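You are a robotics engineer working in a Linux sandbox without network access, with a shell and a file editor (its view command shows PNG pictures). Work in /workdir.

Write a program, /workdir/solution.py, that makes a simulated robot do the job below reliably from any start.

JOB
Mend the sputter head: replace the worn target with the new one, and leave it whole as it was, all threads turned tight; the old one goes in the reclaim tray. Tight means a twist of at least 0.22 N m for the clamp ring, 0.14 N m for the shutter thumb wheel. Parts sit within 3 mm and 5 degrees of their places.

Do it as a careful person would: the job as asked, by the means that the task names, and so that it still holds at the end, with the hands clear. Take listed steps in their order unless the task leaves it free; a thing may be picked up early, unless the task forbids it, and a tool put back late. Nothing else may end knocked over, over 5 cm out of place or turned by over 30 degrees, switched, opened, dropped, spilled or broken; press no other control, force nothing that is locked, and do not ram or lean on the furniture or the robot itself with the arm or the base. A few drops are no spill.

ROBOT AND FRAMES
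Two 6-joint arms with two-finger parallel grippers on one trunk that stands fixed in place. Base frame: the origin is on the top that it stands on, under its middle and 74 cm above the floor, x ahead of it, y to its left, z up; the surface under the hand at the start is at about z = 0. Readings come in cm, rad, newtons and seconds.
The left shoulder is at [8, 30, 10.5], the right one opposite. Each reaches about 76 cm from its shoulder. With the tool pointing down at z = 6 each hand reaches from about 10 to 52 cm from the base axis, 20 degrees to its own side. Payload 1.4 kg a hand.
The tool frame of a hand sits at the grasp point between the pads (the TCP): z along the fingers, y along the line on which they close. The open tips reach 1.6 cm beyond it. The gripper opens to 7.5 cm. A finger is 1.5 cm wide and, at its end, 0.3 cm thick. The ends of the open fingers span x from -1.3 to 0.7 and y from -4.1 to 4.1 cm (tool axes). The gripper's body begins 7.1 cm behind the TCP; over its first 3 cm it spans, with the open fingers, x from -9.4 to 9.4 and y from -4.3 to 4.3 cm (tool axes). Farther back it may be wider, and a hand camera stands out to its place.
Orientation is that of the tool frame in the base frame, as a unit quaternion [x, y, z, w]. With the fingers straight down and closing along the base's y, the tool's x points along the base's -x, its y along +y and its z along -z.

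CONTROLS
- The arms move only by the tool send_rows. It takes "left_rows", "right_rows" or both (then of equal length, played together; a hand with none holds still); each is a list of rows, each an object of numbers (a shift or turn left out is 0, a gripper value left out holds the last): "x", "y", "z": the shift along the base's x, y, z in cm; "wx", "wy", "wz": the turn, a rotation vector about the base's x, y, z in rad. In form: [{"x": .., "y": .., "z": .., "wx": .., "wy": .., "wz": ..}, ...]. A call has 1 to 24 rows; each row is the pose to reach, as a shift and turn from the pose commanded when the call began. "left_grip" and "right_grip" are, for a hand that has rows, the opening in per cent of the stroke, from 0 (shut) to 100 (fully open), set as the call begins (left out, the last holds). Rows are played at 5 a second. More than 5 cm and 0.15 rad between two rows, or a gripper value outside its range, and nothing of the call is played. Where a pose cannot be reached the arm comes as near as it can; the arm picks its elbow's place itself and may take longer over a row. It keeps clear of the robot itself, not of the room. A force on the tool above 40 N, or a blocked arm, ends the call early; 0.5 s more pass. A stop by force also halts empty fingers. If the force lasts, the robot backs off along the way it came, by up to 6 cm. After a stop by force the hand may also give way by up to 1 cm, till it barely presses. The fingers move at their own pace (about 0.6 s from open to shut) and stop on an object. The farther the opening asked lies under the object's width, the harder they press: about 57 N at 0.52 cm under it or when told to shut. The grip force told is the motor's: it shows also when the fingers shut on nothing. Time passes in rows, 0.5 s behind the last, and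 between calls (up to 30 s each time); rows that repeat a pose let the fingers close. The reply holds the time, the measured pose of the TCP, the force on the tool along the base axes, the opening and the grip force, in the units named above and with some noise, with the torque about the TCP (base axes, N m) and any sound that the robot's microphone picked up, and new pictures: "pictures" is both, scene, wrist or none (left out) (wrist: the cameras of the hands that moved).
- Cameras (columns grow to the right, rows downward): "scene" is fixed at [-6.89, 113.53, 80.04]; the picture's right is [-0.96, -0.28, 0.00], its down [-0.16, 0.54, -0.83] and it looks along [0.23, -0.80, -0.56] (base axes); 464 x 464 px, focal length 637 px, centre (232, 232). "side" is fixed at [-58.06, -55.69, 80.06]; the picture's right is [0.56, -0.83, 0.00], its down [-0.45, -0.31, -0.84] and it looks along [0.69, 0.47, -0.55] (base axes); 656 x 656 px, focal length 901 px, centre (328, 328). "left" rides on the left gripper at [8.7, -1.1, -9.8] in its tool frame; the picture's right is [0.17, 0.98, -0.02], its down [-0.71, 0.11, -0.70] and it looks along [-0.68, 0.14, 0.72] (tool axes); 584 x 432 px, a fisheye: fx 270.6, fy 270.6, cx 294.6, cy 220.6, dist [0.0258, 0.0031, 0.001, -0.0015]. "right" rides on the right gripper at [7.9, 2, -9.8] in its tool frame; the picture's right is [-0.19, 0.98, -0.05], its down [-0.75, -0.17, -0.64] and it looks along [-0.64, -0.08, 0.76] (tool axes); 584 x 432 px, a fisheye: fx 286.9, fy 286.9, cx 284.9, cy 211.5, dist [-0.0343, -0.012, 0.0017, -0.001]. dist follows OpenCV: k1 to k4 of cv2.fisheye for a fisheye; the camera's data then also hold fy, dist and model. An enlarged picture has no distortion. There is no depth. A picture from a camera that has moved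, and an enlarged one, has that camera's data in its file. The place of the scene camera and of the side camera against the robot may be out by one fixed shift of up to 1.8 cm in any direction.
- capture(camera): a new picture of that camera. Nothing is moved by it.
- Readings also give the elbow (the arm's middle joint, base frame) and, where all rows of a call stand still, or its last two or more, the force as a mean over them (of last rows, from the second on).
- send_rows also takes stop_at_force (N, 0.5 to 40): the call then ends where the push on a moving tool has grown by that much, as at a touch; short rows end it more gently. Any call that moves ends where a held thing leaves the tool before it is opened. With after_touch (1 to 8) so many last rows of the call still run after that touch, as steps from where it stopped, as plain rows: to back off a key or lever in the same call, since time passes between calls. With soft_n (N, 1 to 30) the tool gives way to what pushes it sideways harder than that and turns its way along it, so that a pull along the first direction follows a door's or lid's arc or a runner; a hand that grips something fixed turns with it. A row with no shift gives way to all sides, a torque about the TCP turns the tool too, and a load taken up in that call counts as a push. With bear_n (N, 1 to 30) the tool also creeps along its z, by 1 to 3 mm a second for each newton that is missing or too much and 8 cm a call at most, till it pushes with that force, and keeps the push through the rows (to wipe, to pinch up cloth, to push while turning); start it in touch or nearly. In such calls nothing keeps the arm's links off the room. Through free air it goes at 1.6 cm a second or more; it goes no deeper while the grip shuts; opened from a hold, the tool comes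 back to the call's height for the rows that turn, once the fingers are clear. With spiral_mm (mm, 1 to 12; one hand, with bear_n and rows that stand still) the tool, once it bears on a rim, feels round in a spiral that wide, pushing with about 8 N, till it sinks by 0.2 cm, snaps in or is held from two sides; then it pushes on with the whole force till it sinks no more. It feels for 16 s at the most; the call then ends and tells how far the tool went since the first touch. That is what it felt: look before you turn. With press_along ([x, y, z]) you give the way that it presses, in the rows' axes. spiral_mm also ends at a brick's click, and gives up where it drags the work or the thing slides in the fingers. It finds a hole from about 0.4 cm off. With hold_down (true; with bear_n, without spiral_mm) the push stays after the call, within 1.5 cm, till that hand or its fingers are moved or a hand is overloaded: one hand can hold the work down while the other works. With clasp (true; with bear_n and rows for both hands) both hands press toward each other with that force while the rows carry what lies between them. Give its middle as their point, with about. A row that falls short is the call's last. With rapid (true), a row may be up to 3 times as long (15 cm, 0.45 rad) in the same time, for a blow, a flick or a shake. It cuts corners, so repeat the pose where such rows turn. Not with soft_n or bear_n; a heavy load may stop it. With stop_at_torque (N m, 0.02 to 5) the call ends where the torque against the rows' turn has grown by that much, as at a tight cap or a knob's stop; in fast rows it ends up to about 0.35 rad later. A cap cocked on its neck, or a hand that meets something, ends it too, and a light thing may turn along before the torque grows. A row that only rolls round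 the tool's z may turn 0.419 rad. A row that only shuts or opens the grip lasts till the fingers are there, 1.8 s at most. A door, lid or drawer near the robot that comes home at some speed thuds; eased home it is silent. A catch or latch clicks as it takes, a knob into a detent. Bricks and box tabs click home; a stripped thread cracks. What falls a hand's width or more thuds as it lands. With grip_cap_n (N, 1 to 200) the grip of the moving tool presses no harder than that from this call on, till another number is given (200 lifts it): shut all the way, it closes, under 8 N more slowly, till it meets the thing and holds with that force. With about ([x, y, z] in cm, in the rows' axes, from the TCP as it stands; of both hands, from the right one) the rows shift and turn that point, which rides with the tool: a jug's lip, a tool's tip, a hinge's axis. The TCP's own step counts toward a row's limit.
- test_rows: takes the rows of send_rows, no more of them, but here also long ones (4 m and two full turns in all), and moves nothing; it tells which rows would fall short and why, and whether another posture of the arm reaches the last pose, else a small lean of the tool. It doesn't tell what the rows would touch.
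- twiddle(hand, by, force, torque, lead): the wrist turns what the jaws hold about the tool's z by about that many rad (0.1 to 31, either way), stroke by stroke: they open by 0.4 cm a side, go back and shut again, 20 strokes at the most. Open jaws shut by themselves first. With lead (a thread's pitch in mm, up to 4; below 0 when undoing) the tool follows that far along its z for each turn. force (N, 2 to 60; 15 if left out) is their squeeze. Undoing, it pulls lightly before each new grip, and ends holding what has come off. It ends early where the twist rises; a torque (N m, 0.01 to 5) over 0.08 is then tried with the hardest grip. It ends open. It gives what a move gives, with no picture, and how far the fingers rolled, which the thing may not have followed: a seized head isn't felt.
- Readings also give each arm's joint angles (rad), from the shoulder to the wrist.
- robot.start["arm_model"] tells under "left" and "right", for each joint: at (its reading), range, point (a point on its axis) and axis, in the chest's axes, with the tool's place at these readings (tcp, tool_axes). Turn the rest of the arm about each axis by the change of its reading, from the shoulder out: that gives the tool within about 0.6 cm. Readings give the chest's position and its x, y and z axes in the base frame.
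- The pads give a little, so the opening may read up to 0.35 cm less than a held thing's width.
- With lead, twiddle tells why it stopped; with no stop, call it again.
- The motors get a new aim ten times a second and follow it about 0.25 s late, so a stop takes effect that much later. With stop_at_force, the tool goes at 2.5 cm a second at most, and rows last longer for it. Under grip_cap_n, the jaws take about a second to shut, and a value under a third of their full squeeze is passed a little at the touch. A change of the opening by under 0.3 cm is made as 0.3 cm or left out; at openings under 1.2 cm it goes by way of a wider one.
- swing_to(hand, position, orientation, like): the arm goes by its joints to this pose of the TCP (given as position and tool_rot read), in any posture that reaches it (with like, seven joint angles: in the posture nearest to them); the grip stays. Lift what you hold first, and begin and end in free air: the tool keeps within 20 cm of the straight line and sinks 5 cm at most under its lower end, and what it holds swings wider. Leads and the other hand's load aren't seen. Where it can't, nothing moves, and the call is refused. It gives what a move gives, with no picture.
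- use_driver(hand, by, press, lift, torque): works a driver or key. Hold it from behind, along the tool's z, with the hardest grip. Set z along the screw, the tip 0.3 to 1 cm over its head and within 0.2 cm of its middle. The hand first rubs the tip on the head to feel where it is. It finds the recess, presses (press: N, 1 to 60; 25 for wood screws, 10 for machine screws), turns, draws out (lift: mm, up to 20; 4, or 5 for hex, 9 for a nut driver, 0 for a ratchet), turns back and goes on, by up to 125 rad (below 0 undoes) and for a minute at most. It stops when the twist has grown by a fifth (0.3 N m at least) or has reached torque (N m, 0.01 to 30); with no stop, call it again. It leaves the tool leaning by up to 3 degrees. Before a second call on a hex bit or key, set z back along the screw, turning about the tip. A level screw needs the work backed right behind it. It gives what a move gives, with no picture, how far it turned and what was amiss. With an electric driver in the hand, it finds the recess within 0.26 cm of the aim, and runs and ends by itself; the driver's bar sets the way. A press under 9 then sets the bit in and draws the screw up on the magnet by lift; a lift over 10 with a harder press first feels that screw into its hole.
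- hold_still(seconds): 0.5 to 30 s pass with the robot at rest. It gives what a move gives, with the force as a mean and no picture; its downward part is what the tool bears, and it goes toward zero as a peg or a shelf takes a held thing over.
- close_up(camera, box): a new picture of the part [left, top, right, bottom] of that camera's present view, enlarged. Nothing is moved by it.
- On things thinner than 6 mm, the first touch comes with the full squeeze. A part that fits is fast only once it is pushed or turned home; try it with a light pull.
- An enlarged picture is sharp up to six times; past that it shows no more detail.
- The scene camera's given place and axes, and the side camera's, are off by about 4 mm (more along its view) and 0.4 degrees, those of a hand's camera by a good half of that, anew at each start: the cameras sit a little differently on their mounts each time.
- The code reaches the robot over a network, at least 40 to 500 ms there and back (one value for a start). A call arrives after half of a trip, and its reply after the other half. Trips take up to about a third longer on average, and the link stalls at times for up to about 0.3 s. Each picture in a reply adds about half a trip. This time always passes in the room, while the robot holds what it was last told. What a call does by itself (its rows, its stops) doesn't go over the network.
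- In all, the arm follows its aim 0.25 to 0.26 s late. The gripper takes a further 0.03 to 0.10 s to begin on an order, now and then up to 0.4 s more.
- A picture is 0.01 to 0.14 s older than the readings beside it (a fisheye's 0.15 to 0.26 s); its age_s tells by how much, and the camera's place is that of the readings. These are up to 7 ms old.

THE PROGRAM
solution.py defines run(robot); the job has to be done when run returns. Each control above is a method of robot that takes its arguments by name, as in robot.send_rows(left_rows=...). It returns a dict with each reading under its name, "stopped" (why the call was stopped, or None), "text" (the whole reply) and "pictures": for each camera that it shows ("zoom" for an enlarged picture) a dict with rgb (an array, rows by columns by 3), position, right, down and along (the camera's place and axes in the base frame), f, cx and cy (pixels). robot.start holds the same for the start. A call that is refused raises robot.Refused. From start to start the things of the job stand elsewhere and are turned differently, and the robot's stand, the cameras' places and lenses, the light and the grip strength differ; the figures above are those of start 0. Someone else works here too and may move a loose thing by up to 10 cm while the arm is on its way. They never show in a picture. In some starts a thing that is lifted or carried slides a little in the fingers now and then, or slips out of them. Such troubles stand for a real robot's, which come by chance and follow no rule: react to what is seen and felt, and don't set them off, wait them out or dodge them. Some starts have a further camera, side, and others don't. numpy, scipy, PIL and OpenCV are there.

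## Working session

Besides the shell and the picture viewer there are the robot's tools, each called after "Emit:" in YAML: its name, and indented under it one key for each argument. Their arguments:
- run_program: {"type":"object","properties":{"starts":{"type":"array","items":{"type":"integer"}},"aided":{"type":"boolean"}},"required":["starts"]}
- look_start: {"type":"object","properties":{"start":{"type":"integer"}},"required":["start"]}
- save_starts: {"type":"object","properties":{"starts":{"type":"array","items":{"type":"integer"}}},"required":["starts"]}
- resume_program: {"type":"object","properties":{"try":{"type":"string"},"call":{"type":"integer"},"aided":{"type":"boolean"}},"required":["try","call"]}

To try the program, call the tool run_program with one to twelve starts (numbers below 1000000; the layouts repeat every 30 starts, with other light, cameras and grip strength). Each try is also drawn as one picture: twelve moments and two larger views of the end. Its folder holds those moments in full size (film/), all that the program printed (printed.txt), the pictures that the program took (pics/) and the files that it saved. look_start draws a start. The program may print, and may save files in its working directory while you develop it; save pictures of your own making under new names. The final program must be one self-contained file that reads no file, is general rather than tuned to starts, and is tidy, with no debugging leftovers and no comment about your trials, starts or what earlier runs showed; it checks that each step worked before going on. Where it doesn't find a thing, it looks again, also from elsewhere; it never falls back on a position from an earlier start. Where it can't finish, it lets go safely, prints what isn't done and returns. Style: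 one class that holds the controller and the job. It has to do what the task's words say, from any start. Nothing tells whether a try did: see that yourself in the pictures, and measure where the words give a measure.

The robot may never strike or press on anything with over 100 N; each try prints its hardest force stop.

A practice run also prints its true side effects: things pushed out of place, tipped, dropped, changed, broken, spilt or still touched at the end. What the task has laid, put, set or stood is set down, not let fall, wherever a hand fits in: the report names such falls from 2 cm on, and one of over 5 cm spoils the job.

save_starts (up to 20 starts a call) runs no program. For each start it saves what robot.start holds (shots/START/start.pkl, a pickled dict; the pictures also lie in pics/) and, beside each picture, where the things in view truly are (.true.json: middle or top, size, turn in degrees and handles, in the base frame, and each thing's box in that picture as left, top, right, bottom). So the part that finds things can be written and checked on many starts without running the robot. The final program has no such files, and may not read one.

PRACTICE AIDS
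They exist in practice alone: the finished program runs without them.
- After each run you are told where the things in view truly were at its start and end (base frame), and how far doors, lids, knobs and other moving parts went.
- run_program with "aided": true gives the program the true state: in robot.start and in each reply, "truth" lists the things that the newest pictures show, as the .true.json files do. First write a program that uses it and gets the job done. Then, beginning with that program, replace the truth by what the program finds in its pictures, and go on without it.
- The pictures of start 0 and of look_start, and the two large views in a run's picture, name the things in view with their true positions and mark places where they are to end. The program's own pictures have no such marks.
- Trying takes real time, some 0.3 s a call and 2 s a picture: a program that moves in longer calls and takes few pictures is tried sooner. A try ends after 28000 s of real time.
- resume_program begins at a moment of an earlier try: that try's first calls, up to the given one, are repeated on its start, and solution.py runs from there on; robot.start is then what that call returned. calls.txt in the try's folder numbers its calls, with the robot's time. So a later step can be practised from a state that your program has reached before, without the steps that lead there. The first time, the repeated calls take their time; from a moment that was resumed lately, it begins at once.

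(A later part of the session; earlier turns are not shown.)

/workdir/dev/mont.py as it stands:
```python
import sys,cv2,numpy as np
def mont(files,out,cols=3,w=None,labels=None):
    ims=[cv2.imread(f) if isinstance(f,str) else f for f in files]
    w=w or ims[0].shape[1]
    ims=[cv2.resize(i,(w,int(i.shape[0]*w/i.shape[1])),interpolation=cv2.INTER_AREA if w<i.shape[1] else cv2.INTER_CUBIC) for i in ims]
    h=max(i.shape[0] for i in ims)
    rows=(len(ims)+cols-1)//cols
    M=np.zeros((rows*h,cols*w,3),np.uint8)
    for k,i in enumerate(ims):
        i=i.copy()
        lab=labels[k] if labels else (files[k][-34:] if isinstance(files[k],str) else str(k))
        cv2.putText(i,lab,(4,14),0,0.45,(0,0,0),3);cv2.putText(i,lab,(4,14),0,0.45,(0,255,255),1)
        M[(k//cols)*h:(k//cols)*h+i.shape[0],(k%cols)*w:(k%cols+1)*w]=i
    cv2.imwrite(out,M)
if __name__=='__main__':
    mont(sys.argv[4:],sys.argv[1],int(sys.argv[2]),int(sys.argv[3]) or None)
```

View /workdir/v/a.jpg

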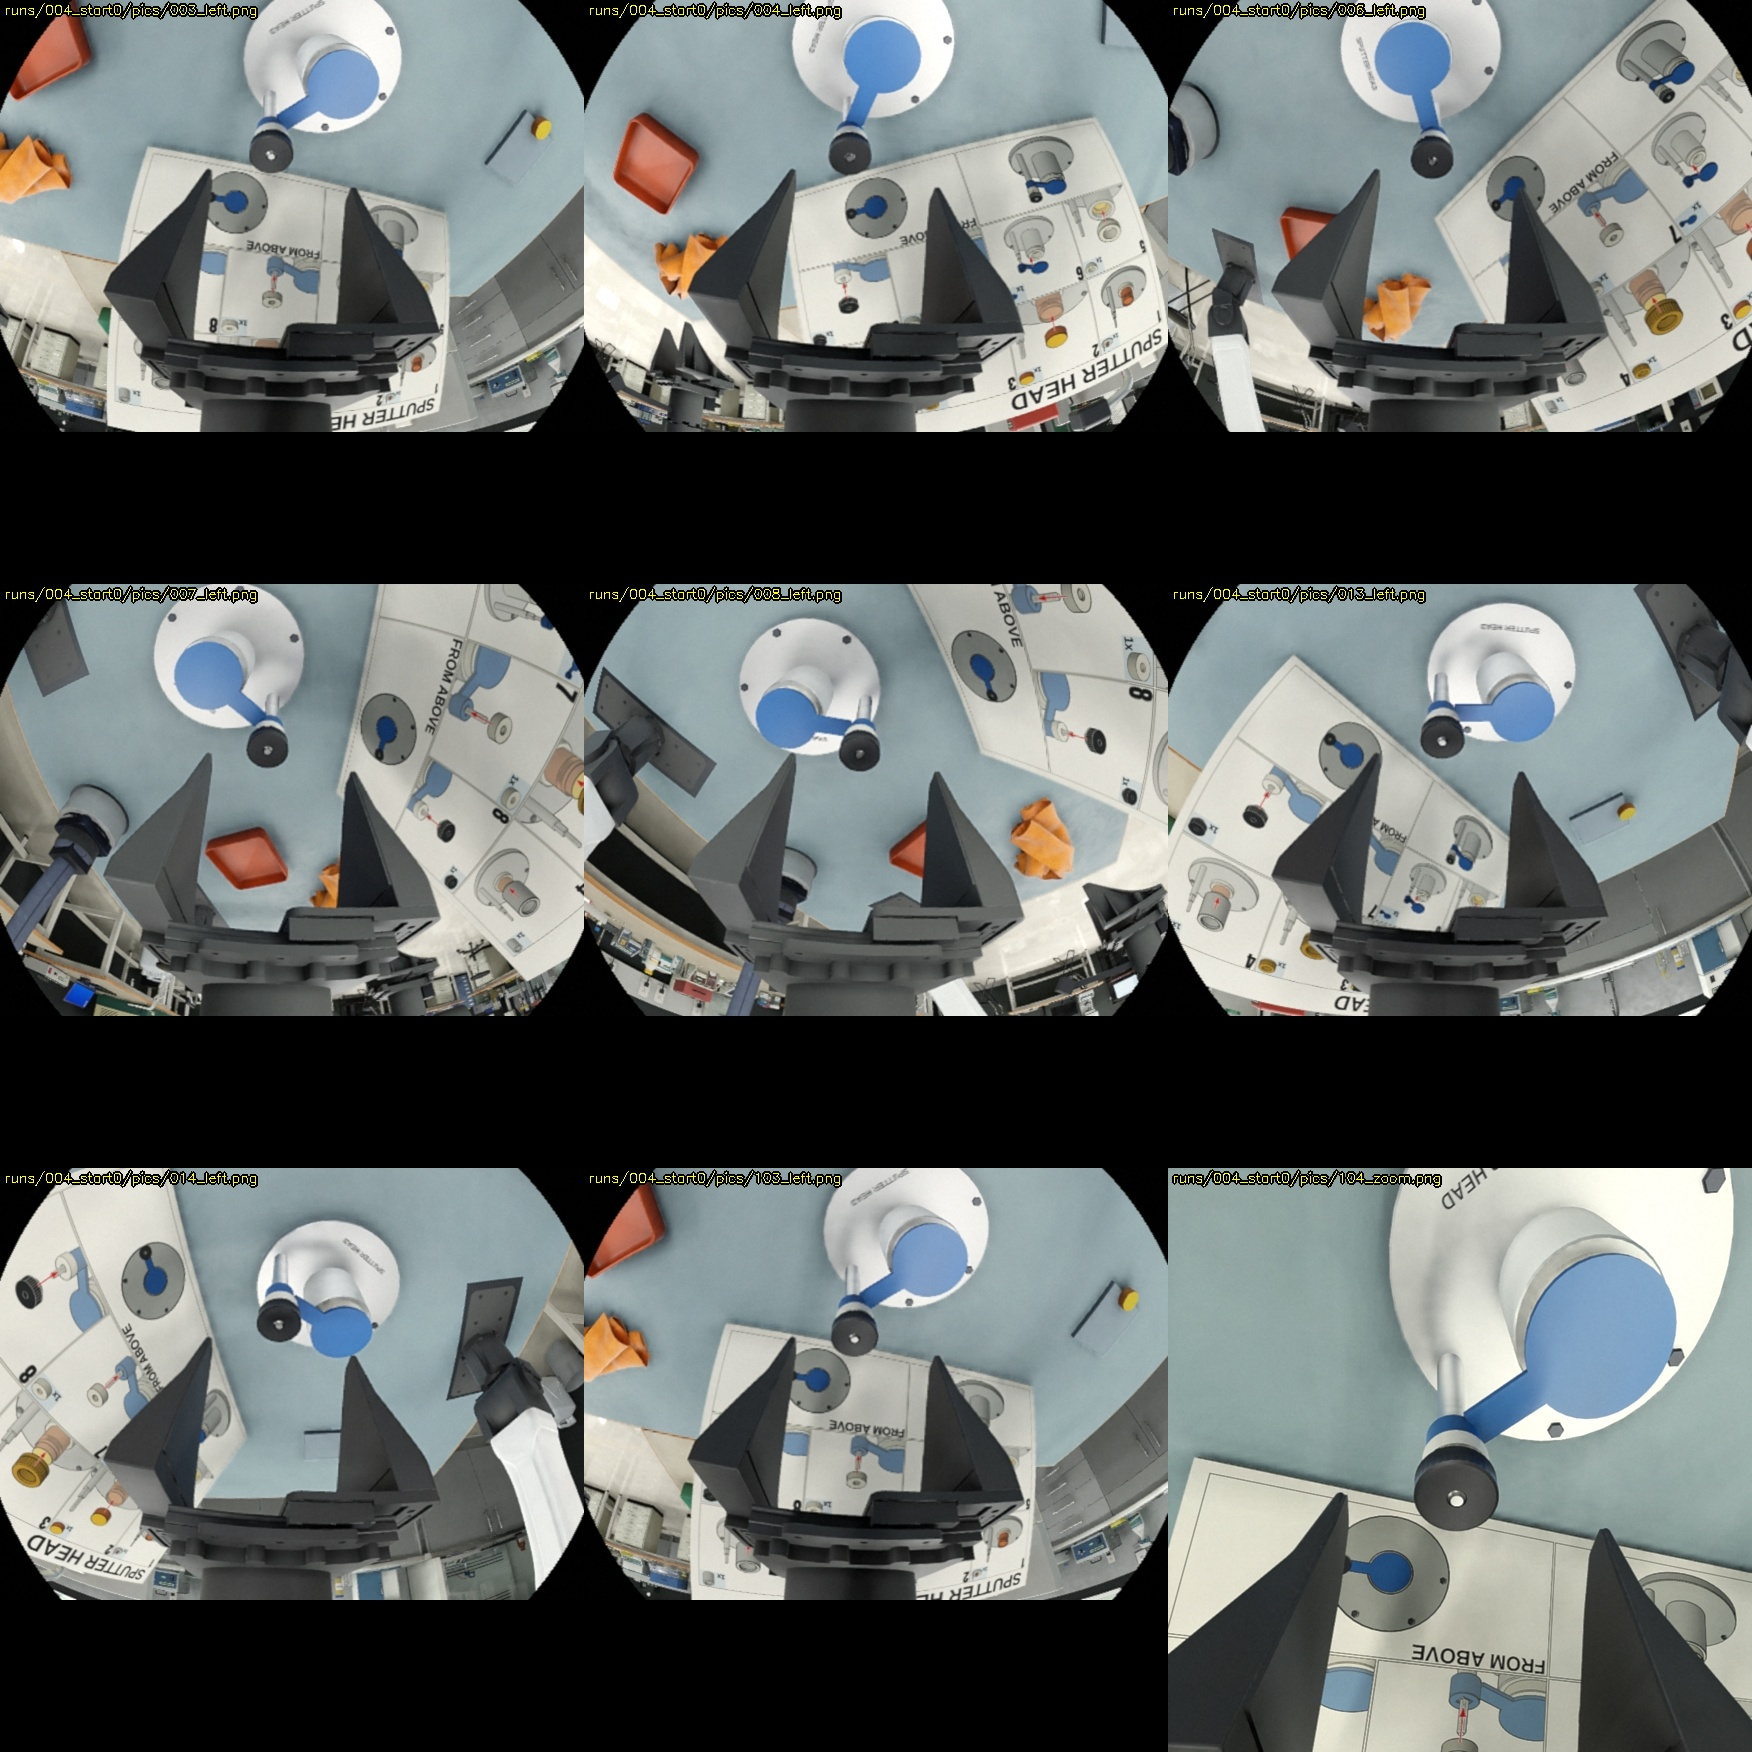

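```bash
cd /workdir && cat > dev/ctl.py <<'E'
import numpy as np, pickle
from scipy.spatial.transform import Rotation as Rot
DOWN=np.diag([-1.,1,-1])
def Rz(a): return Rot.from_rotvec([0,0,a]).as_matrix()
np.set_printoptions(precision=2,suppress=True,linewidth=200)
class C:
    def __init__(s,robot,h='left'):
        s.robot=robot;s.h=h;s.log=[];s.r=robot.start;s.sync()
    def sync(s): s.cp,s.cR=s.pose()
    def pose(s): return np.array(s.r[s.h+'_position']),Rot.from_quat(s.r[s.h+'_tool_rot']).as_matrix()
    def call(s,name,**kw):
        r=getattr(s.robot,name)(**kw)
        s.log.append((name,kw,r))
        if s.h+'_position' in r: s.r=r
        return r
    def say(s,tag,names=()):
        r=s.r;h=s.h
        extra=[l for l in r['text'].split('\n') if not l.startswith(('left_','right_','chest','t:','left joints allow','right joints allow'))]
        print(tag,'#%d'%len(s.log),'t',r['t'],'p',r[h+'_position'],'F',r[h+'_wrist_force'],'T',r[h+'_ft_torque'][2],'gap',r[h+'_finger_gap'],r[h+'_grasp_force'],'q6',r[h+'_joint angles'][6],extra,
          [(t['name'],t['centre'],t['yaw'],t['tilt']) for t in r.get('truth',[]) if t['name'] in names])
    def go(s,p=None,R=None,hold=0,step=3.0,grip=None,**kw):
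        p=s.cp if p is None else np.array(p,float); R=s.cR if R is None else R
        d=p-s.cp; w=Rot.from_matrix(R@s.cR.T).as_rotvec()
        n=int(min(24-hold,max(1,np.ceil(np.linalg.norm(d)/step),np.ceil(np.linalg.norm(w)/0.13))))
        kw[s.h+'_rows']=[dict(zip(('x','y','z','wx','wy','wz'),map(float,np.r_[d,w]*min(1,(i+1)/n)))) for i in range(n+hold)]
        if grip is not None: kw[s.h+'_grip']=float(grip/7.5*100)
        r=s.call('send_rows',**kw)
        s.cp,s.cR=p,R
        if r['stopped']: print('STOP',r['stopped']); s.sync()
        return r
    def true(s,name):
        return next((t for t in s.r['truth'] if t['name']==name),None)
    def zoom(s,cam,X,rad,cams):
        p=cams[cam]; d=np.array(X)-p['position']
        z=d@p['along']; u=p['cx']+p['f']*(d@p['right'])/z; v=p['cy']+p['f']*(d@p['down'])/z
        h=p['f']*rad/z
        return s.call('close_up',camera=cam,box=[int(u-h),int(v-h),int(u+h),int(v+h)])
    def save(s): pickle.dump((s.robot.start,s.log),open('log.pkl','wb'))
E
cat > solution.py <<'E'
import sys; sys.path.insert(0,'/workdir/dev')
from ctl import *
def run(robot):
    c=C(robot); cams=robot.start['pictures']
    W=('shutter thumb wheel',)
    try:
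        c.go([35,30,16],DOWN)
        T=np.array(c.true(W[0])['centre'])
        c.go([T[0],T[1],15.5],Rz(-0.66)@DOWN,grip=4.5)
        c.go(T+[0,0,0.3],step=1,hold=2,pictures='wrist'); c.say('down',W)
        c.zoom('side',T,7,cams); c.zoom('scene',T,8,cams)
        c.call('close_up',camera='left',box=[200,110,360,270])
        for i in range(8):
            c.call('twiddle',hand='left',by=-3.14,lead=-1.5,torque=1.0); c.say('tw',W)
            if i in(0,2): c.call('close_up',camera='left',box=[200,110,360,270])
            if c.r['left_grasp_force']>5: break
        c.sync()
        c.zoom('side',T,7,cams)
        c.call('close_up',camera='left',box=[200,110,360,270])
    finally: c.save()
E
```

```text
(no output)
```

Emit:
run_program:
  starts: [0]
  aided: true

```text
start 0: the program ran to its end; ended at 289 s after 18 calls; force stops 0; side effects: the hand isn't clear of spu base; picture: runs/005_start0/film.png
truly, at the start (base frame, cm): head flange middle [26.0, 16.2, 6.0], turned -52.0 degrees; new target middle [27.0, 47.1, 1.4], turned -43.0 degrees; aperture ring middle [26.0, 16.2, 7.0], turned -52.0 degrees; shutter middle [27.4, 14.5, 8.8], turned -52.0 degrees; friction collar middle [29.6, 11.7, 10.1], turned -52.0 degrees; cathode shield middle [26.0, 16.2, 4.1], turned -52.0 degrees; shutter thumb wheel middle [29.6, 11.6, 11.2], turned -52.0 degrees; spu scrap top [21.7, -12.3, 0.4], turned -79.0 degrees; orange duster middle [36.6, -24.6, 2.1], its own corners [[35.8, -22.5, 0.1], [34.6, -33.4, 0.3], [32.1, -17.9, 1.1], [40.2, -14.6, 0.1]], 18% lying open; leaflet middle [49.2, 16.6, 13.1], turned -103.0 degrees; spares board middle [31.5, 46.9, 0.4], turned -105.0 degrees; reclaim tray middle [21.7, -12.3, 1.2], turned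 -79.0 degrees; jar lid middle [68.4, -8.4, 8.0], turned 54.0 degrees; sample jar middle [68.4, -8.4, 4.2], turned 54.0 degrees; code reader book-in key middle [79.2, 13.8, 2.9], slid to -0.0 (shut 0.0, open 0.3)
truly, at the end (base frame, cm): head flange middle [26.0, 16.2, 6.0], turned -52.0 degrees; new target middle [27.0, 47.1, 1.4], turned -43.0 degrees; aperture ring middle [26.0, 16.2, 7.0], turned -52.0 degrees; shutter middle [27.4, 14.5, 8.8], turned -52.0 degrees; friction collar middle [29.7, 11.7, 10.1], turned -49.0 degrees; cathode shield middle [26.0, 16.2, 4.1], turned -52.0 degrees; shutter thumb wheel middle [29.7, 11.6, 11.2], turned 39.0 degrees; spu scrap top [21.7, -12.3, 0.4], turned -79.0 degrees; orange duster middle [36.6, -24.6, 2.1], its own corners [[35.8, -22.5, 0.1], [34.6, -33.4, 0.3], [32.1, -17.9, 1.1], [40.2, -14.6, 0.1]], 18% lying open; leaflet middle [49.2, 16.6, 13.1], turned -103.0 degrees; reclaim tray middle [21.7, -12.3, 1.2], turned -79.0 degrees; jar lid middle [68.4, -8.4, 8.0], turned 54.0 degrees; sample jar middle [68.4, -8.4, 4.2], turned 54.0 degrees; spares board middle [31.5, 46.9, 0.4], turned -105.0 degrees
truly, parts that move: code reader book-in key slides from 0 (shut) to 3 (open) mm: -0 at the start, -0 to -0 on the way, -0 at the end
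down #3 t 5.0 p [29.6, 11.63, 11.46] F [2.1, -1.3, 1.9] T 0.04 gap 4.5 0.1 q6 0.003 [] [('shutter thumb wheel', [29.6, 11.6, 11.2], -52.0, 0)]
tw #7 t 72.5 p [29.7, 11.48, 11.2] F [1.0, -0.4, -0.2] T -0.03 gap 7.49 0.0 q6 2.053 ['fingers rolled: -1.78', 'strokes: 4'] [('shutter thumb wheel', [29.7, 11.6, 11.2], 40.0, 0)]
tw #9 t 149.3 p [29.95, 11.47, 12.95] F [0.1, -0.7, 0.4] T 0.01 gap 7.49 0.1 q6 2.053 ['fingers rolled: -0.052', 'strokes: 3'] [('shutter thumb wheel', [29.7, 11.6, 11.2], 39.0, 0)]
tw #10 t 219.1 p [30.06, 12.05, 13.34] F [-0.4, -0.5, 0.2] T 0.0 gap 7.49 0.1 q6 2.053 ['fingers rolled: -0.052', 'strokes: 3'] [('shutter thumb wheel', [29.7, 11.6, 11.2], 39.0, 0)]
tw #12 t 280.7 p [30.22, 12.66, 14.68] F [-0.4, -0.1, 0.2] T -0.01 gap 0.0 0.0 q6 2.053 ['fingers rolled: -0.017', 'strokes: 1', 'stopped: the grip shut on nothing'] [('shutter thumb wheel', [29.7, 11.6, 11.2], 39.0, 0)]
tw #13 t 282.8 p [30.22, 12.66, 14.68] F [-0.9, -0.2, -0.6] T 0.0 gap 0.0 0.1 q6 2.053 ['fingers rolled: 0.0', 'strokes: 0', 'stopped: the jaws are shut, and hold nothing'] [('shutter thumb wheel', [29.7, 11.6, 11.2], 39.0, 0)]
tw #14 t 284.8 p [30.22, 12.66, 14.68] F [-0.5, -0.1, -0.7] T 0.0 gap 0.0 0.0 q6 2.053 ['fingers rolled: 0.0', 'strokes: 0', 'stopped: the jaws are shut, and hold nothing'] [('shutter thumb wheel', [29.7, 11.6, 11.2], 39.0, 0)]
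tw #15 t 286.9 p [30.22, 12.66, 14.68] F [0.1, 0.6, -0.1] T 0.03 gap 0.0 0.1 q6 2.053 ['fingers rolled: 0.0', 'strokes: 0', 'stopped: the jaws are shut, and hold nothing'] [('shutter thumb wheel', [29.7, 11.6, 11.2], 39.0, 0)]
tw #16 t 289.0 p [30.22, 12.66, 14.68] F [0.5, 0.1, -0.4] T 0.05 gap 0.0 0.0 q6 2.053 ['fingers rolled: 0.0', 'strokes: 0', 'stopped: the jaws are shut, and hold nothing'] [('shutter thumb wheel', [29.7, 11.6, 11.2], 39.0, 0)]
```

```bash
cd /workdir; D=$(ls -d runs/* | tail -1); cat $D/printed.txt; python3 dev/mont.py v/a.jpg 4 460 $(ls $D/pics/*zoom.png)
```

```text
down #3 t 5.0 p [29.6, 11.63, 11.46] F [2.1, -1.3, 1.9] T 0.04 gap 4.5 0.1 q6 0.003 [] [('shutter thumb wheel', [29.6, 11.6, 11.2], -52.0, 0)]
tw #7 t 72.5 p [29.7, 11.48, 11.2] F [1.0, -0.4, -0.2] T -0.03 gap 7.49 0.0 q6 2.053 ['fingers rolled: -1.78', 'strokes: 4'] [('shutter thumb wheel', [29.7, 11.6, 11.2], 40.0, 0)]
tw #9 t 149.3 p [29.95, 11.47, 12.95] F [0.1, -0.7, 0.4] T 0.01 gap 7.49 0.1 q6 2.053 ['fingers rolled: -0.052', 'strokes: 3'] [('shutter thumb wheel', [29.7, 11.6, 11.2], 39.0, 0)]
tw #10 t 219.1 p [30.06, 12.05, 13.34] F [-0.4, -0.5, 0.2] T 0.0 gap 7.49 0.1 q6 2.053 ['fingers rolled: -0.052', 'strokes: 3'] [('shutter thumb wheel', [29.7, 11.6, 11.2], 39.0, 0)]
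tw #12 t 280.7 p [30.22, 12.66, 14.68] F [-0.4, -0.1, 0.2] T -0.01 gap 0.0 0.0 q6 2.053 ['fingers rolled: -0.017', 'strokes: 1', 'stopped: the grip shut on nothing'] [('shutter thumb wheel', [29.7, 11.6, 11.2], 39.0, 0)]
tw #13 t 282.8 p [30.22, 12.66, 14.68] F [-0.9, -0.2, -0.6] T 0.0 gap 0.0 0.1 q6 2.053 ['fingers rolled: 0.0', 'strokes: 0', 'stopped: the jaws are shut, and hold nothing'] [('shutter thumb wheel', [29.7, 11.6, 11.2], 39.0, 0)]
tw #14 t 284.8 p [30.22, 12.66, 14.68] F [-0.5, -0.1, -0.7] T 0.0 gap 0.0 0.0 q6 2.053 ['fingers rolled: 0.0', 'strokes: 0', 'stopped: the jaws are shut, and hold nothing'] [('shutter thumb wheel', [29.7, 11.6, 11.2], 39.0, 0)]
tw #15 t 286.9 p [30.22, 12.66, 14.68] F [0.1, 0.6, -0.1] T 0.03 gap 0.0 0.1 q6 2.053 ['fingers rolled: 0.0', 'strokes: 0', 'stopped: the jaws are shut, and hold nothing'] [('shutter thumb wheel', [29.7, 11.6, 11.2], 39.0, 0)]
tw #16 t 289.0 p [30.22, 12.66, 14.68] F [0.5, 0.1, -0.4] T 0.05 gap 0.0 0.0 q6 2.053 ['fingers rolled: 0.0', 'strokes: 0', 'stopped: the jaws are shut, and hold nothing'] [('shutter thumb wheel', [29.7, 11.6, 11.2], 39.0, 0)]
```

View /workdir/v/a.jpg

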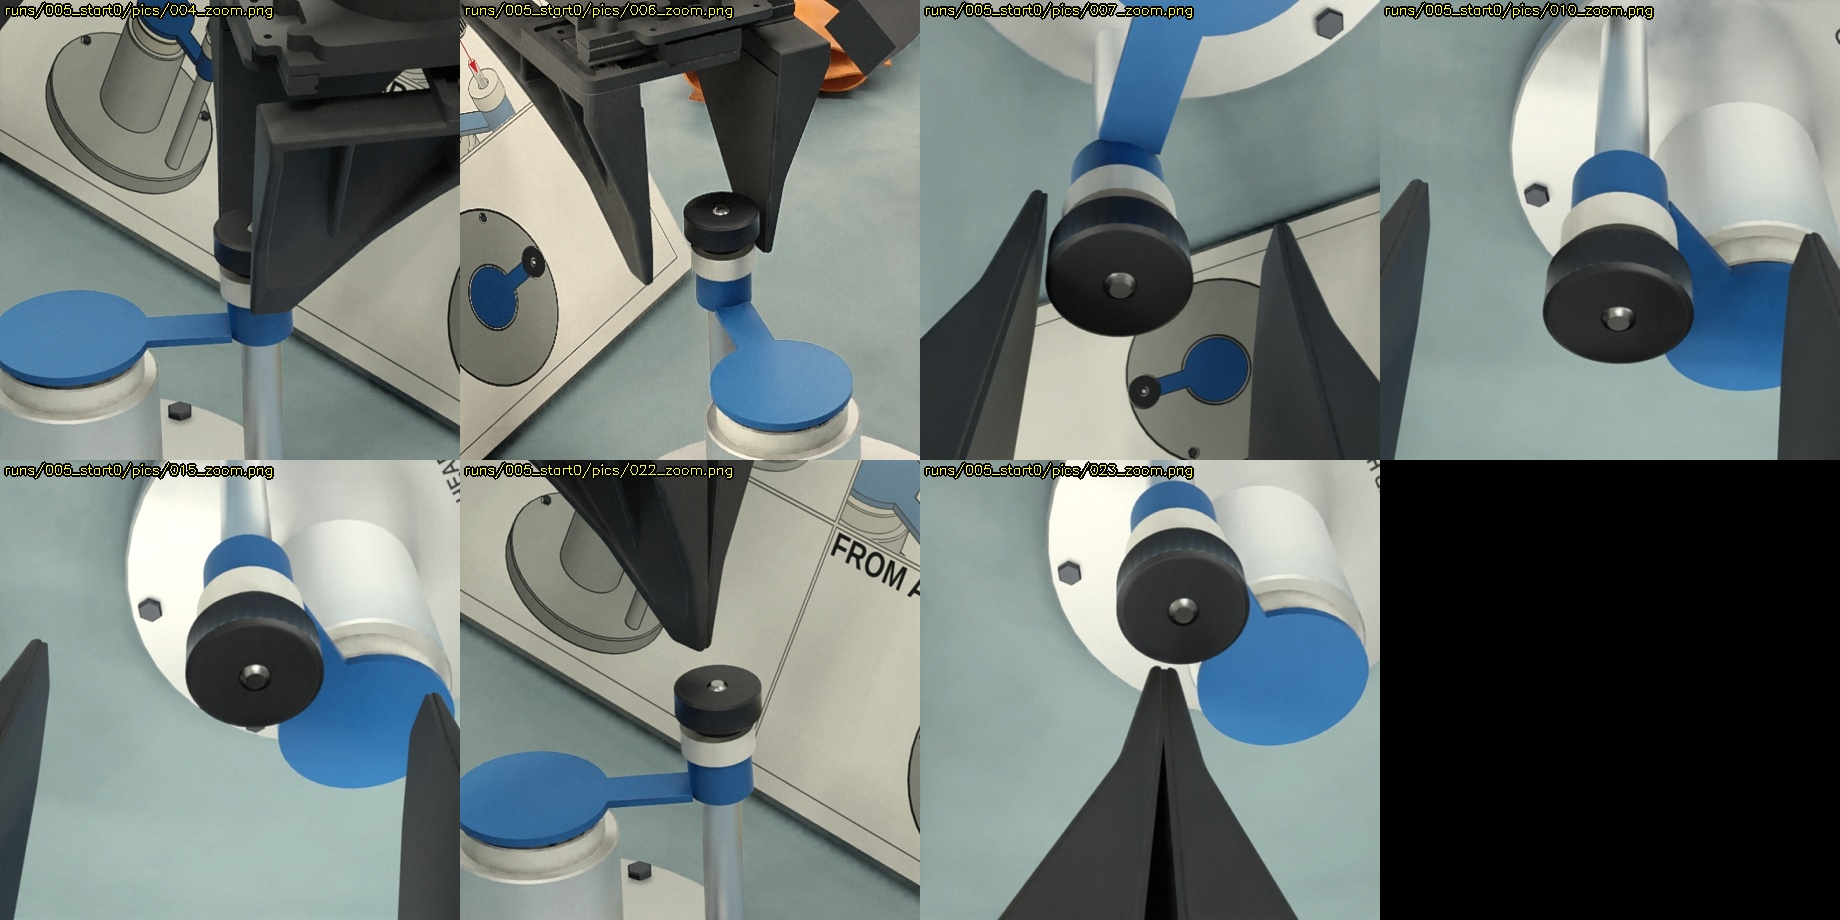

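```bash
cd /workdir && python3 -c "
import json,numpy as np
np.set_printoptions(precision=3,suppress=True,linewidth=200)
rows={}
for s in range(30):
    T={x['name']:x for x in json.load(open(f'shots/{s}/pics/000_scene.true.json'))['things']}
    f=T['head flange']; k=(f['size'][0]+f['size'][2]+T['shutter']['size'][0])/(15+12.49+9.72) ; z0=f['centre'][2]-f['size'][2]/2; z0=(z0+f['foot_top_z'][0])/2
    for n in ('head flange','new target','aperture ring','shutter','friction collar','cathode shield','shutter thumb wheel'):
        if n not in T: continue
        x=T[n]
        rows.setdefault(n,[]).append(np.r_[np.array(x['size'])/k,(np.array(x['foot_top_z'])-z0)/k,(x['centre'][2]-z0)/k,np.linalg.norm(np.array(x['centre'][:2])-f['centre'][:2])/k,x['tilt'],x['yaw']-f['yaw']])
    if T['new target']['tilt']>0: print(s,T['new target'])
for n,r in rows.items(): print(n,len(r),np.mean(r,0),np.std(r,0)[[5,7,8]])
"; python3 - <<'E'
import cv2
a=cv2.imread('/workdir/runs/003_start15/pics/003_zoom.png');b=cv2.imread('/workdir/runs/003_start15/pics/004_zoom.png');c=cv2.imread('/workdir/runs/003_start15/pics/005_zoom.png');d=cv2.imread('/workdir/runs/003_start15/pics/002_zoom.png')
import sys; sys.path.insert(0,'/workdir/dev')
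from mont import mont
mont([a[150:400,130:464],b[120:350,80:340],c[30:280,140:440],d[200:420,430:620]],'/workdir/v/a.jpg',2,750)
E
```

```text
21 {'name': 'new target', 'centre': [11.4, 41.6, 0.7], 'size': [3.5, 3.5, 1.4], 'yaw': -160.0, 'tilt': 15, 'foot_top_z': [-0.6, 1.9], 'box': [83, 393, 108, 420]}
29 {'name': 'new target', 'centre': [36.8, 45.4, 0.4], 'size': [3.5, 3.5, 1.4], 'yaw': 32.0, 'tilt': 21, 'foot_top_z': [-0.9, 1.8], 'box': [388, 379, 414, 405]}
head flange 30 [15.005 15.005 12.498  0.007 12.481  6.242  0.     0.     0.   ] [0.021 0.    0.   ]
new target 30 [  3.257   3.257   1.277   0.587   1.938   1.266  29.156   1.2   118.267] [  0.302   4.556 102.189]
aperture ring 30 [4.738 4.738 1.471 6.522 8.012 7.272 0.    0.    0.   ] [0.032 0.    0.   ]
shutter 30 [ 9.707  5.136  1.573  8.279 10.115  9.197  2.302  1.567  0.   ] [0.034 0.496 0.   ]
friction collar 30 [ 2.373  2.258  0.895 10.049 11.    10.53   6.067  1.133  0.067] [0.034 0.34  0.249]
cathode shield 30 [5.627 5.627 5.725 1.392 7.118 4.268 0.    0.    0.   ] [0.033 0.    0.   ]
shutter thumb wheel 30 [ 2.764  2.764  1.375 10.99  12.369 11.682  6.127  0.     0.   ] [0.039 0.    0.   ]
```

View /workdir/v/a.jpg

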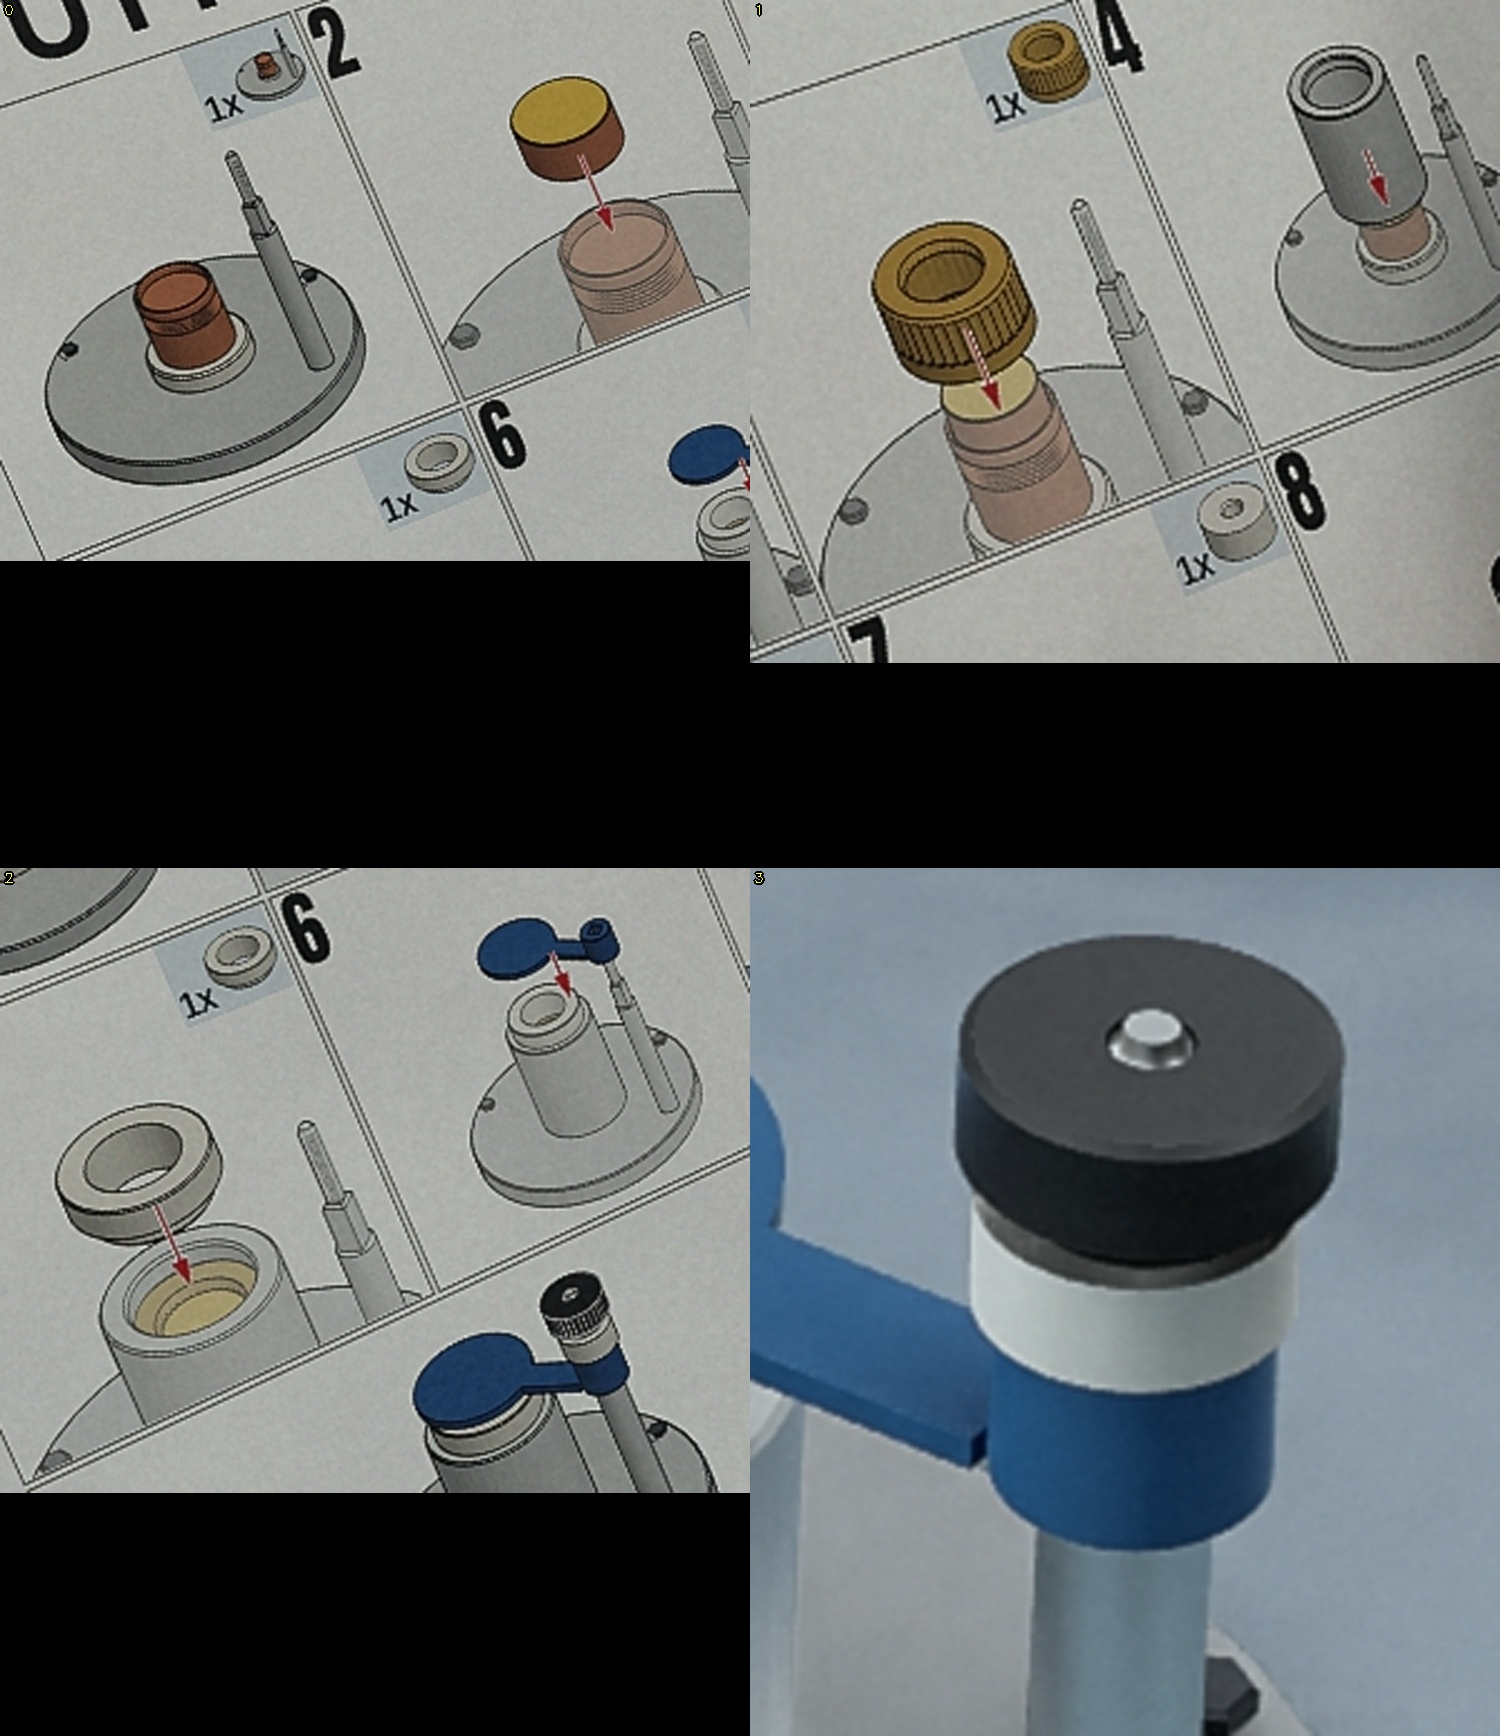

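```bash
cd /workdir && cat > dev/vis.py <<'E'
import cv2, numpy as np
from scipy.spatial.transform import Rotation as Rot

def rot(v): return Rot.from_rotvec(v).as_matrix()
def frame(p=(0,0,0),R=np.eye(3)):
    T=np.eye(4);T[:3,:3]=R;T[:3,3]=p;return T
def inv(T): return np.linalg.inv(T)
def apply(T,X): return np.asarray(X,float)@T[:3,:3].T+T[:3,3]
def nudge(T,d): return frame(T[:3,3]+d[:3],rot(d[3:])@T[:3,:3])
def gap_between(A,B): return np.r_[A[:3,3]-B[:3,3],Rot.from_matrix(A[:3,:3]@B[:3,:3].T).as_rotvec()]

def make_view(pic):
    R=np.array([pic['right'],pic['down'],pic['along']],float).T
    U,_,V=np.linalg.svd(R)
    return dict(T=frame(pic['position'],U@V),f=pic['f'],c=np.array([pic['cx'],pic['cy']])-0.5,dist=pic.get('dist'),rgb=pic['rgb'],
                img=cv2.GaussianBlur(pic['rgb'].astype(np.float32),(0,0),0.7),blinds=[])
def project(view,X):
    Y=(np.asarray(X,float)-view['T'][:3,3])@view['T'][:3,:3]
    if view['dist'] is None: return view['c']+view['f']*Y[...,:2]/np.maximum(Y[...,2:],1e-3)
    r=np.linalg.norm(Y[...,:2],axis=-1,keepdims=True)+1e-9
    a=np.arctan2(r,Y[...,2:]);k=view['dist'];b=np.minimum(a*a,2.5)
    return view['c']+view['f']*Y[...,:2]/r*a*(1+b*(k[0]+b*(k[1]+b*(k[2]+b*k[3]))))
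def rays(view,uv):
    m=(np.asarray(uv,float)-view['c'])/view['f']
    if view['dist'] is None: Y=np.concatenate([m,np.ones_like(m[...,:1])],-1)
    else:
        r=np.linalg.norm(m,axis=-1,keepdims=True)+1e-9;a=r;k=view['dist']
        for _ in range(6):
            b=np.minimum(a*a,2.5);a=r/(1+b*(k[0]+b*(k[1]+b*(k[2]+b*k[3]))))
        Y=np.concatenate([m/r*np.sin(a),np.cos(a)],-1)
    return Y/np.linalg.norm(Y,axis=-1,keepdims=True)@view['T'][:3,:3].T
def on_plane(view,uv,z):
    d=rays(view,uv);p=view['T'][:3,3]
    return p+d*(z-p[2])/np.minimum(d[...,2:],-1e-3)
def sample(img,uv):
    uv=np.asarray(uv,np.float32); m=uv.reshape(-1,uv.shape[-2],2)
    return cv2.remap(img,m,None,cv2.INTER_LINEAR,borderMode=cv2.BORDER_REPLICATE).reshape(uv.shape[:-1]+img.shape[2:])

# shape: list of ('tube',x,y,r_in,r_out,z0,z1,edges) ; ('box',x0,x1,hy,z0,z1); ('ring',x,y,r,z)
def outline(shape,eye,step):
    P,D,I=[],[],[]
    def ring(x,y,r,z,tag):
        a=np.linspace(0,2*np.pi,int(np.clip(2*np.pi*r/step*np.sqrt(2/r),12,120)),endpoint=False)
        P.append(np.c_[x+r*np.cos(a),y+r*np.sin(a),z+0*a]);D.append(np.c_[-np.sin(a),np.cos(a),0*a]);I.extend([tag]*len(a))
    def line(a,b,tag):
        a=np.array(a,float);d=np.array(b)-a;L=np.linalg.norm(d);n=max(2,int(L/step))
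        P.append(a+np.outer((np.arange(n)+0.5)/n,d));D.append(np.tile(d/L,(n,1)));I.extend([tag]*n)
    for k,s in enumerate(shape):
        if s[0]=='ring': ring(*s[1:5],(k,'o'))
        elif s[0]=='tube':
            _,x,y,ri,ro,z0,z1,e=s[:8]
            if 't' in e: ring(x,y,ro,z1,(k,'t'))
            if 'b' in e: ring(x,y,ro,z0,(k,'b'))
            if 'i' in e: ring(x,y,ri,z1,(k,'i'))
            if 'j' in e: ring(x,y,ri,z0,(k,'j'))
            d=np.hypot(eye[0]-x,eye[1]-y)
            if 's' in e and d>ro*1.05:
                for sg in(-1,1):
                    a=np.arctan2(eye[1]-y,eye[0]-x)+sg*np.arccos(ro/d);u,v=x+ro*np.cos(a),y+ro*np.sin(a)
                    line((u,v,z0),(u,v,z1),(k,'s'))
        elif s[0]=='box':
            _,x0,x1,hy,z0,z1,e=s[:7]
            for y in(-hy,hy):
                if 't' in e: line((x0,y,z1),(x1,y,z1),(k,'t'))
                if 'b' in e: line((x0,y,z0),(x1,y,z0),(k,'b'))
            for x in (x0,x1):
                if 'e' in e: line((x,-hy,z1),(x,hy,z1),(k,'e'))
                if 's' in e:
                    for y in(-hy,hy): line((x,y,z0),(x,y,z1),(k,'s'))
    return np.concatenate(P),np.concatenate(D),I
def hidden(shape,P,eye,pad=-0.012):
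    d=eye-P;d=np.where(np.abs(d)<1e-9,1e-9,d);out=np.zeros(len(P),bool)
    for s in shape:
        if s[0]=='tube':
            _,x,y,ri,ro,z0,z1=s[:7]
            t=np.sort(np.c_[z0-pad-P[:,2],z1+pad-P[:,2]]/d[:,2:],axis=1);t0,t1=np.maximum(t[:,0],0),np.minimum(t[:,1],1)
            o=P[:,:2]-(x,y);h=d[:,:2];rad=lambda t:np.linalg.norm(o+h*t[:,None],axis=1)
            near=rad(np.clip(-(o*h).sum(1)/(h*h).sum(1),t0,t1))
            out|=(t1>t0)&(near<ro+pad)&(np.maximum(rad(t0),rad(t1))>ri-pad)
        elif s[0]=='box':
            _,x0,x1,hy,z0,z1=s[:6]
            a,b=(np.array([x0,-hy,z0])-pad-P)/d,(np.array([x1,hy,z1])+pad-P)/d
            out|=np.maximum(np.minimum(a,b).max(1),0)<np.minimum(np.maximum(a,b).min(1),1)
        elif s[0]=='hull':
            E=s[1];num=-(P@E[:,:3].T+E[:,3]-pad);den=d@E[:,:3].T;t=num/np.where(np.abs(den)<1e-9,1e-9,den)
            out|=np.maximum(np.where(den<0,t,-np.inf).max(1),0)<np.minimum(np.where(den>=0,t,np.inf).min(1),1)
    return out
def visible_edges(view,shape,T,k,step=0.2,tags=False):
    eye=apply(inv(T),view['T'][:3,3])/k
    P,D,I=outline(shape,eye,step)
    ok=~hidden(shape,P,eye)
    X=apply(T,P*k)
    for sh,B,kk in view['blinds']:
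        ok&=~hidden(sh,apply(inv(B),X)/kk,apply(inv(B),view['T'][:3,3])/kk,0.05)
    uv=project(view,X);h,w=view['img'].shape[:2]
    ok&=(uv[:,0]>3)&(uv[:,0]<w-4)&(uv[:,1]>3)&(uv[:,1]<h-4)
    if tags: return P[ok]*k,D[ok],[i for i,o in zip(I,ok) if o]
    return P[ok]*k,D[ok]
def normals(view,X,D):
    uv=project(view,X);t=project(view,X+0.01*D)-uv;t/=np.linalg.norm(t,axis=-1,keepdims=True)+1e-12
    return uv,np.stack([t[...,1],-t[...,0]],-1),t
def match(view,X,D,reach):
    uv,n,t=normals(view,X,D)
    s=np.arange(-int(2*reach)-2,int(2*reach)+3.)
    pts=uv[:,None]+n[:,None]*s[:,None]
    prof=sum(sample(view['img'],pts+t[:,None]*a) for a in(-1.5,0,1.5))/3
    g=np.linalg.norm(prof[:,1:]-prof[:,:-1],axis=2)
    a,b,c=g[:,:-2],g[:,1:-1],g[:,2:]
    pos=s[1:-2]+0.5+np.clip(0.5*(c-a)/np.maximum(2*b-a-c,1e-6),-0.5,0.5)
    w=(b>=a)*(b>c)*b*b/(b*b+36)*(b/(b+15)+0.5)/1.5*np.exp(-0.5*(pos/reach)**2)
    j=w.argmax(1);i=np.arange(len(X))
    return uv,n,pos[i,j],w[i,j]
def jacobian(view,X,uv,n,centre):
    G=np.stack([((project(view,X+0.001*e)-uv)*n).sum(1) for e in np.eye(3)],1)*1000
    return np.c_[G,np.cross(X-centre,G)]
def refine(view,shape,T,k,prior,info,reaches=(4,3,2,1.5,1,1,1),step=0.2):
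    for i,reach in enumerate(reaches):
        if i%3==0: P,D=visible_edges(view,shape,T,k,step)
        if len(P)<8: return T,0.,np.zeros((6,6))
        X=apply(T,P)
        uv,n,d,w=match(view,X,D@T[:3,:3].T,reach)
        J=jacobian(view,X,uv,n,T[:3,3]);x=np.zeros(6);e=gap_between(prior,T)
        for _ in range(3):
            ww=w/(1+((d-J@x)/(0.6*reach))**2)/(1.5*reach)**2
            H=J.T@(J*ww[:,None]);x=np.linalg.solve(H+info,J.T@(ww*d)+info@e)
        T=nudge(T,x)
    return T,w.mean(),H
def edge_field(view,blur):
    key=('field',blur)
    if key not in view:
        img=cv2.GaussianBlur(view['img'],(0,0),0.8)
        gx,gy=cv2.Sobel(img,-1,1,0)/8,cv2.Sobel(img,-1,0,1)/8
        a,b,m=(gx*gx-gy*gy).sum(2),2*(gx*gy).sum(2),(gx*gx+gy*gy).sum(2)
        view[key]=cv2.GaussianBlur(np.dstack([a,b])/(m+40)[...,None],(0,0),blur)
    return view[key]
def search(view,shape,T,k,cov,count=1500,keep=5,step=0.2,seed=0):
    rng=np.random.default_rng(seed);info=np.linalg.inv(cov);L=np.linalg.cholesky(cov)
    P,D=visible_edges(view,shape,T,k,step)
    if len(P)<8: return T,0.,np.zeros((6,6))
    pick=rng.permutation(len(P))[:160];P,D=P[pick],D[pick]
    X=apply(T,P);uv,n,_=normals(view,X,D@T[:3,:3].T)
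    J=jacobian(view,X,uv,n,T[:3,3])@L
    S=J.T@J/len(J);spread=np.sqrt(np.trace(S))
    want=np.c_[n[:,0]**2-n[:,1]**2,2*n[:,0]*n[:,1]]
    def score(Z,blur):
        d=Z@L.T;Y=(X-T[:3,3])@rot(d[:,3:]).transpose(0,2,1)+T[:3,3]+d[:,None,:3]
        return (sample(edge_field(view,blur),project(view,Y))*want).sum(2).mean(1)*np.exp(-0.01*(Z*Z).sum(1))
    def best(Z,s,apart,m):
        out=[]
        s=s.copy()
        for _ in range(m):
            i=s.argmax()
            if s[i]==-np.inf: break
            out.append(Z[i]);d=Z-Z[i];s[((d@S)*d).sum(1)<apart**2]=-np.inf
        return np.array(out)
    Z=rng.normal(size=(count,6))*1.2;Z[0]=0
    for blur in (8,4,2):
        if blur>2 and spread<2*blur: continue
        seeds=best(Z,score(Z,blur),1.5*blur,20)
        C=np.linalg.cholesky(np.linalg.inv(S/blur**2*4+np.eye(6)*3))
        Z=np.r_[seeds,np.repeat(seeds,count//40,0)+rng.normal(size=(len(seeds)*(count//40),6))@C.T]
    seeds=best(Z,score(Z,2),3,keep)
    res=[refine(view,shape,nudge(T,L@z),k,T,info,step=step) for z in seeds]
    def merit(r):
        e=gap_between(r[0],T);return r[1]*np.exp(-0.005*e@info@e)
    return max(res,key=merit)
def spread_about(T,pivot,shift,turn):
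    A=np.eye(6);a=T[:3,3]-pivot
    A[:3,3:]=[[0,a[2],-a[1]],[-a[2],0,a[0]],[a[1],-a[0],0]]
    return A@np.diag(np.r_[np.ones(3)*shift,np.ones(3)*turn]**2)@A.T
def draw(view,items,z=1):
    im=cv2.resize(view['rgb'][...,::-1].copy(),None,fx=z,fy=z,interpolation=cv2.INTER_CUBIC)
    for shape,T,k in items:
        P,D=visible_edges(view,shape,T,k)
        if not len(P): continue
        uv,n,d,w=match(view,apply(T,P),D@T[:3,:3].T,1)
        for p,a in zip(uv,w):
            cv2.circle(im,tuple(np.round(((p+0.5)*z-0.5)*16).astype(int)),16,(0,255,0) if a>0.3 else (0,0,255),-1,cv2.LINE_AA,4)
    return im
E
cat > dev/t1.py <<'E'
import sys,pickle,time;sys.path.insert(0,'/workdir/dev')
from vis import *
from mont import mont
np.set_printoptions(precision=2,suppress=True,linewidth=200)
X=6.125
HEAD=[('tube',0,0,0,7.5,0.05,1.3,'tbs'),('tube',X,0,0,0.65,1.39,8.5,'s'),('tube',0,0,2.2,2.81,1.39,7.05,'ts'),('tube',0,0,1.4,2.37,7.12,8.0,'t'),
('tube',0,0,0,2.5,8.35,8.6,'tb'),('box',2.4,5.1,0.6,8.45,8.7,'tb'),('tube',X,0,0,1.13,8.5,10.08,'bs'),('tube',X-0.05,0,0,1.13,10.08,10.98,'bs'),('tube',X,0,0.35,1.38,11.3,12.33,'tbs')]
s,log=pickle.load(open('runs/004_start0/log.pkl','rb'))
k=0.958;T0=frame([26,16.2,0],rot([0,0,np.radians(-52)]))
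ims=[];out=[]
for tag,cp,cR,r in log:
    for c,p in r['pictures'].items():
        if c=='scene':continue
        v=make_view(p);t=time.time()
        T,sc,H=search(v,HEAD,T0,k,spread_about(T0,np.array([29.6,11.6,15]),0.6,0.05))
        E=T0@inv(T)
        print(tag,c,round(sc,2),'tcp err',apply(E,[29.6,11.6,16])-[29.6,11.6,16],'rot',np.degrees(Rot.from_matrix(E[:3,:3]).as_rotvec()),round(time.time()-t,2))
        ims.append(draw(v,[(HEAD,T,k)],2)[:500,280:880] if c!='zoom' else draw(v,[(HEAD,T,k)],2)[:760,260:]);out.append((v,T))
g=np.mgrid[-8:8:600j,-8:8:600j]
for i in (4,8):
    v,T=out[i];ims.append(sample(v['rgb'],project(v,apply(T,np.dstack([g[1],-g[0],g[0]*0+1.65])*k)))[...,::-1].copy())
mont([ims[i] for i in(0,4,8,11,12,13)],'v/a.jpg',3,600)
E
python3 dev/t1.py
```

```text
roll left 0.56 tcp err [0.46 0.43 0.1 ] rot [ 4.14 -1.18 -2.84] 0.19
roll left 0.57 tcp err [0.68 0.36 0.28] rot [ 3.54 -1.19 -4.45] 0.17
roll left 0.57 tcp err [0.78 0.26 0.41] rot [ 3.52 -1.89 -3.22] 0.17
roll left 0.57 tcp err [0.78 0.1  0.62] rot [ 3.87 -2.13 -2.32] 0.16
roll left 0.61 tcp err [ 0.72 -0.01  0.58] rot [ 3.83 -2.01 -2.33] 0.17
roll left 0.6 tcp err [0.66 0.09 0.41] rot [ 3.5  -1.97 -3.74] 0.17
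roll left 0.57 tcp err [0.39 0.36 0.13] rot [ 4.09 -1.17 -3.48] 0.16
roll left 0.61 tcp err [ 0.2   0.45 -0.01] rot [ 3.22 -0.16 -5.1 ] 0.16
roll left 0.59 tcp err [-0.09  0.24  0.02] rot [ 3.78 -0.7  -4.87] 0.16
roll left 0.6 tcp err [0.45 0.48 0.1 ] rot [ 4.09 -1.1  -3.16] 0.17
low left 0.57 tcp err [0.34 0.29 0.11] rot [ 4.27 -1.01 -3.25] 0.18
z zoom 0.48 tcp err [0.39 0.31 0.15] rot [ 3.79 -0.75 -4.41] 0.2
```

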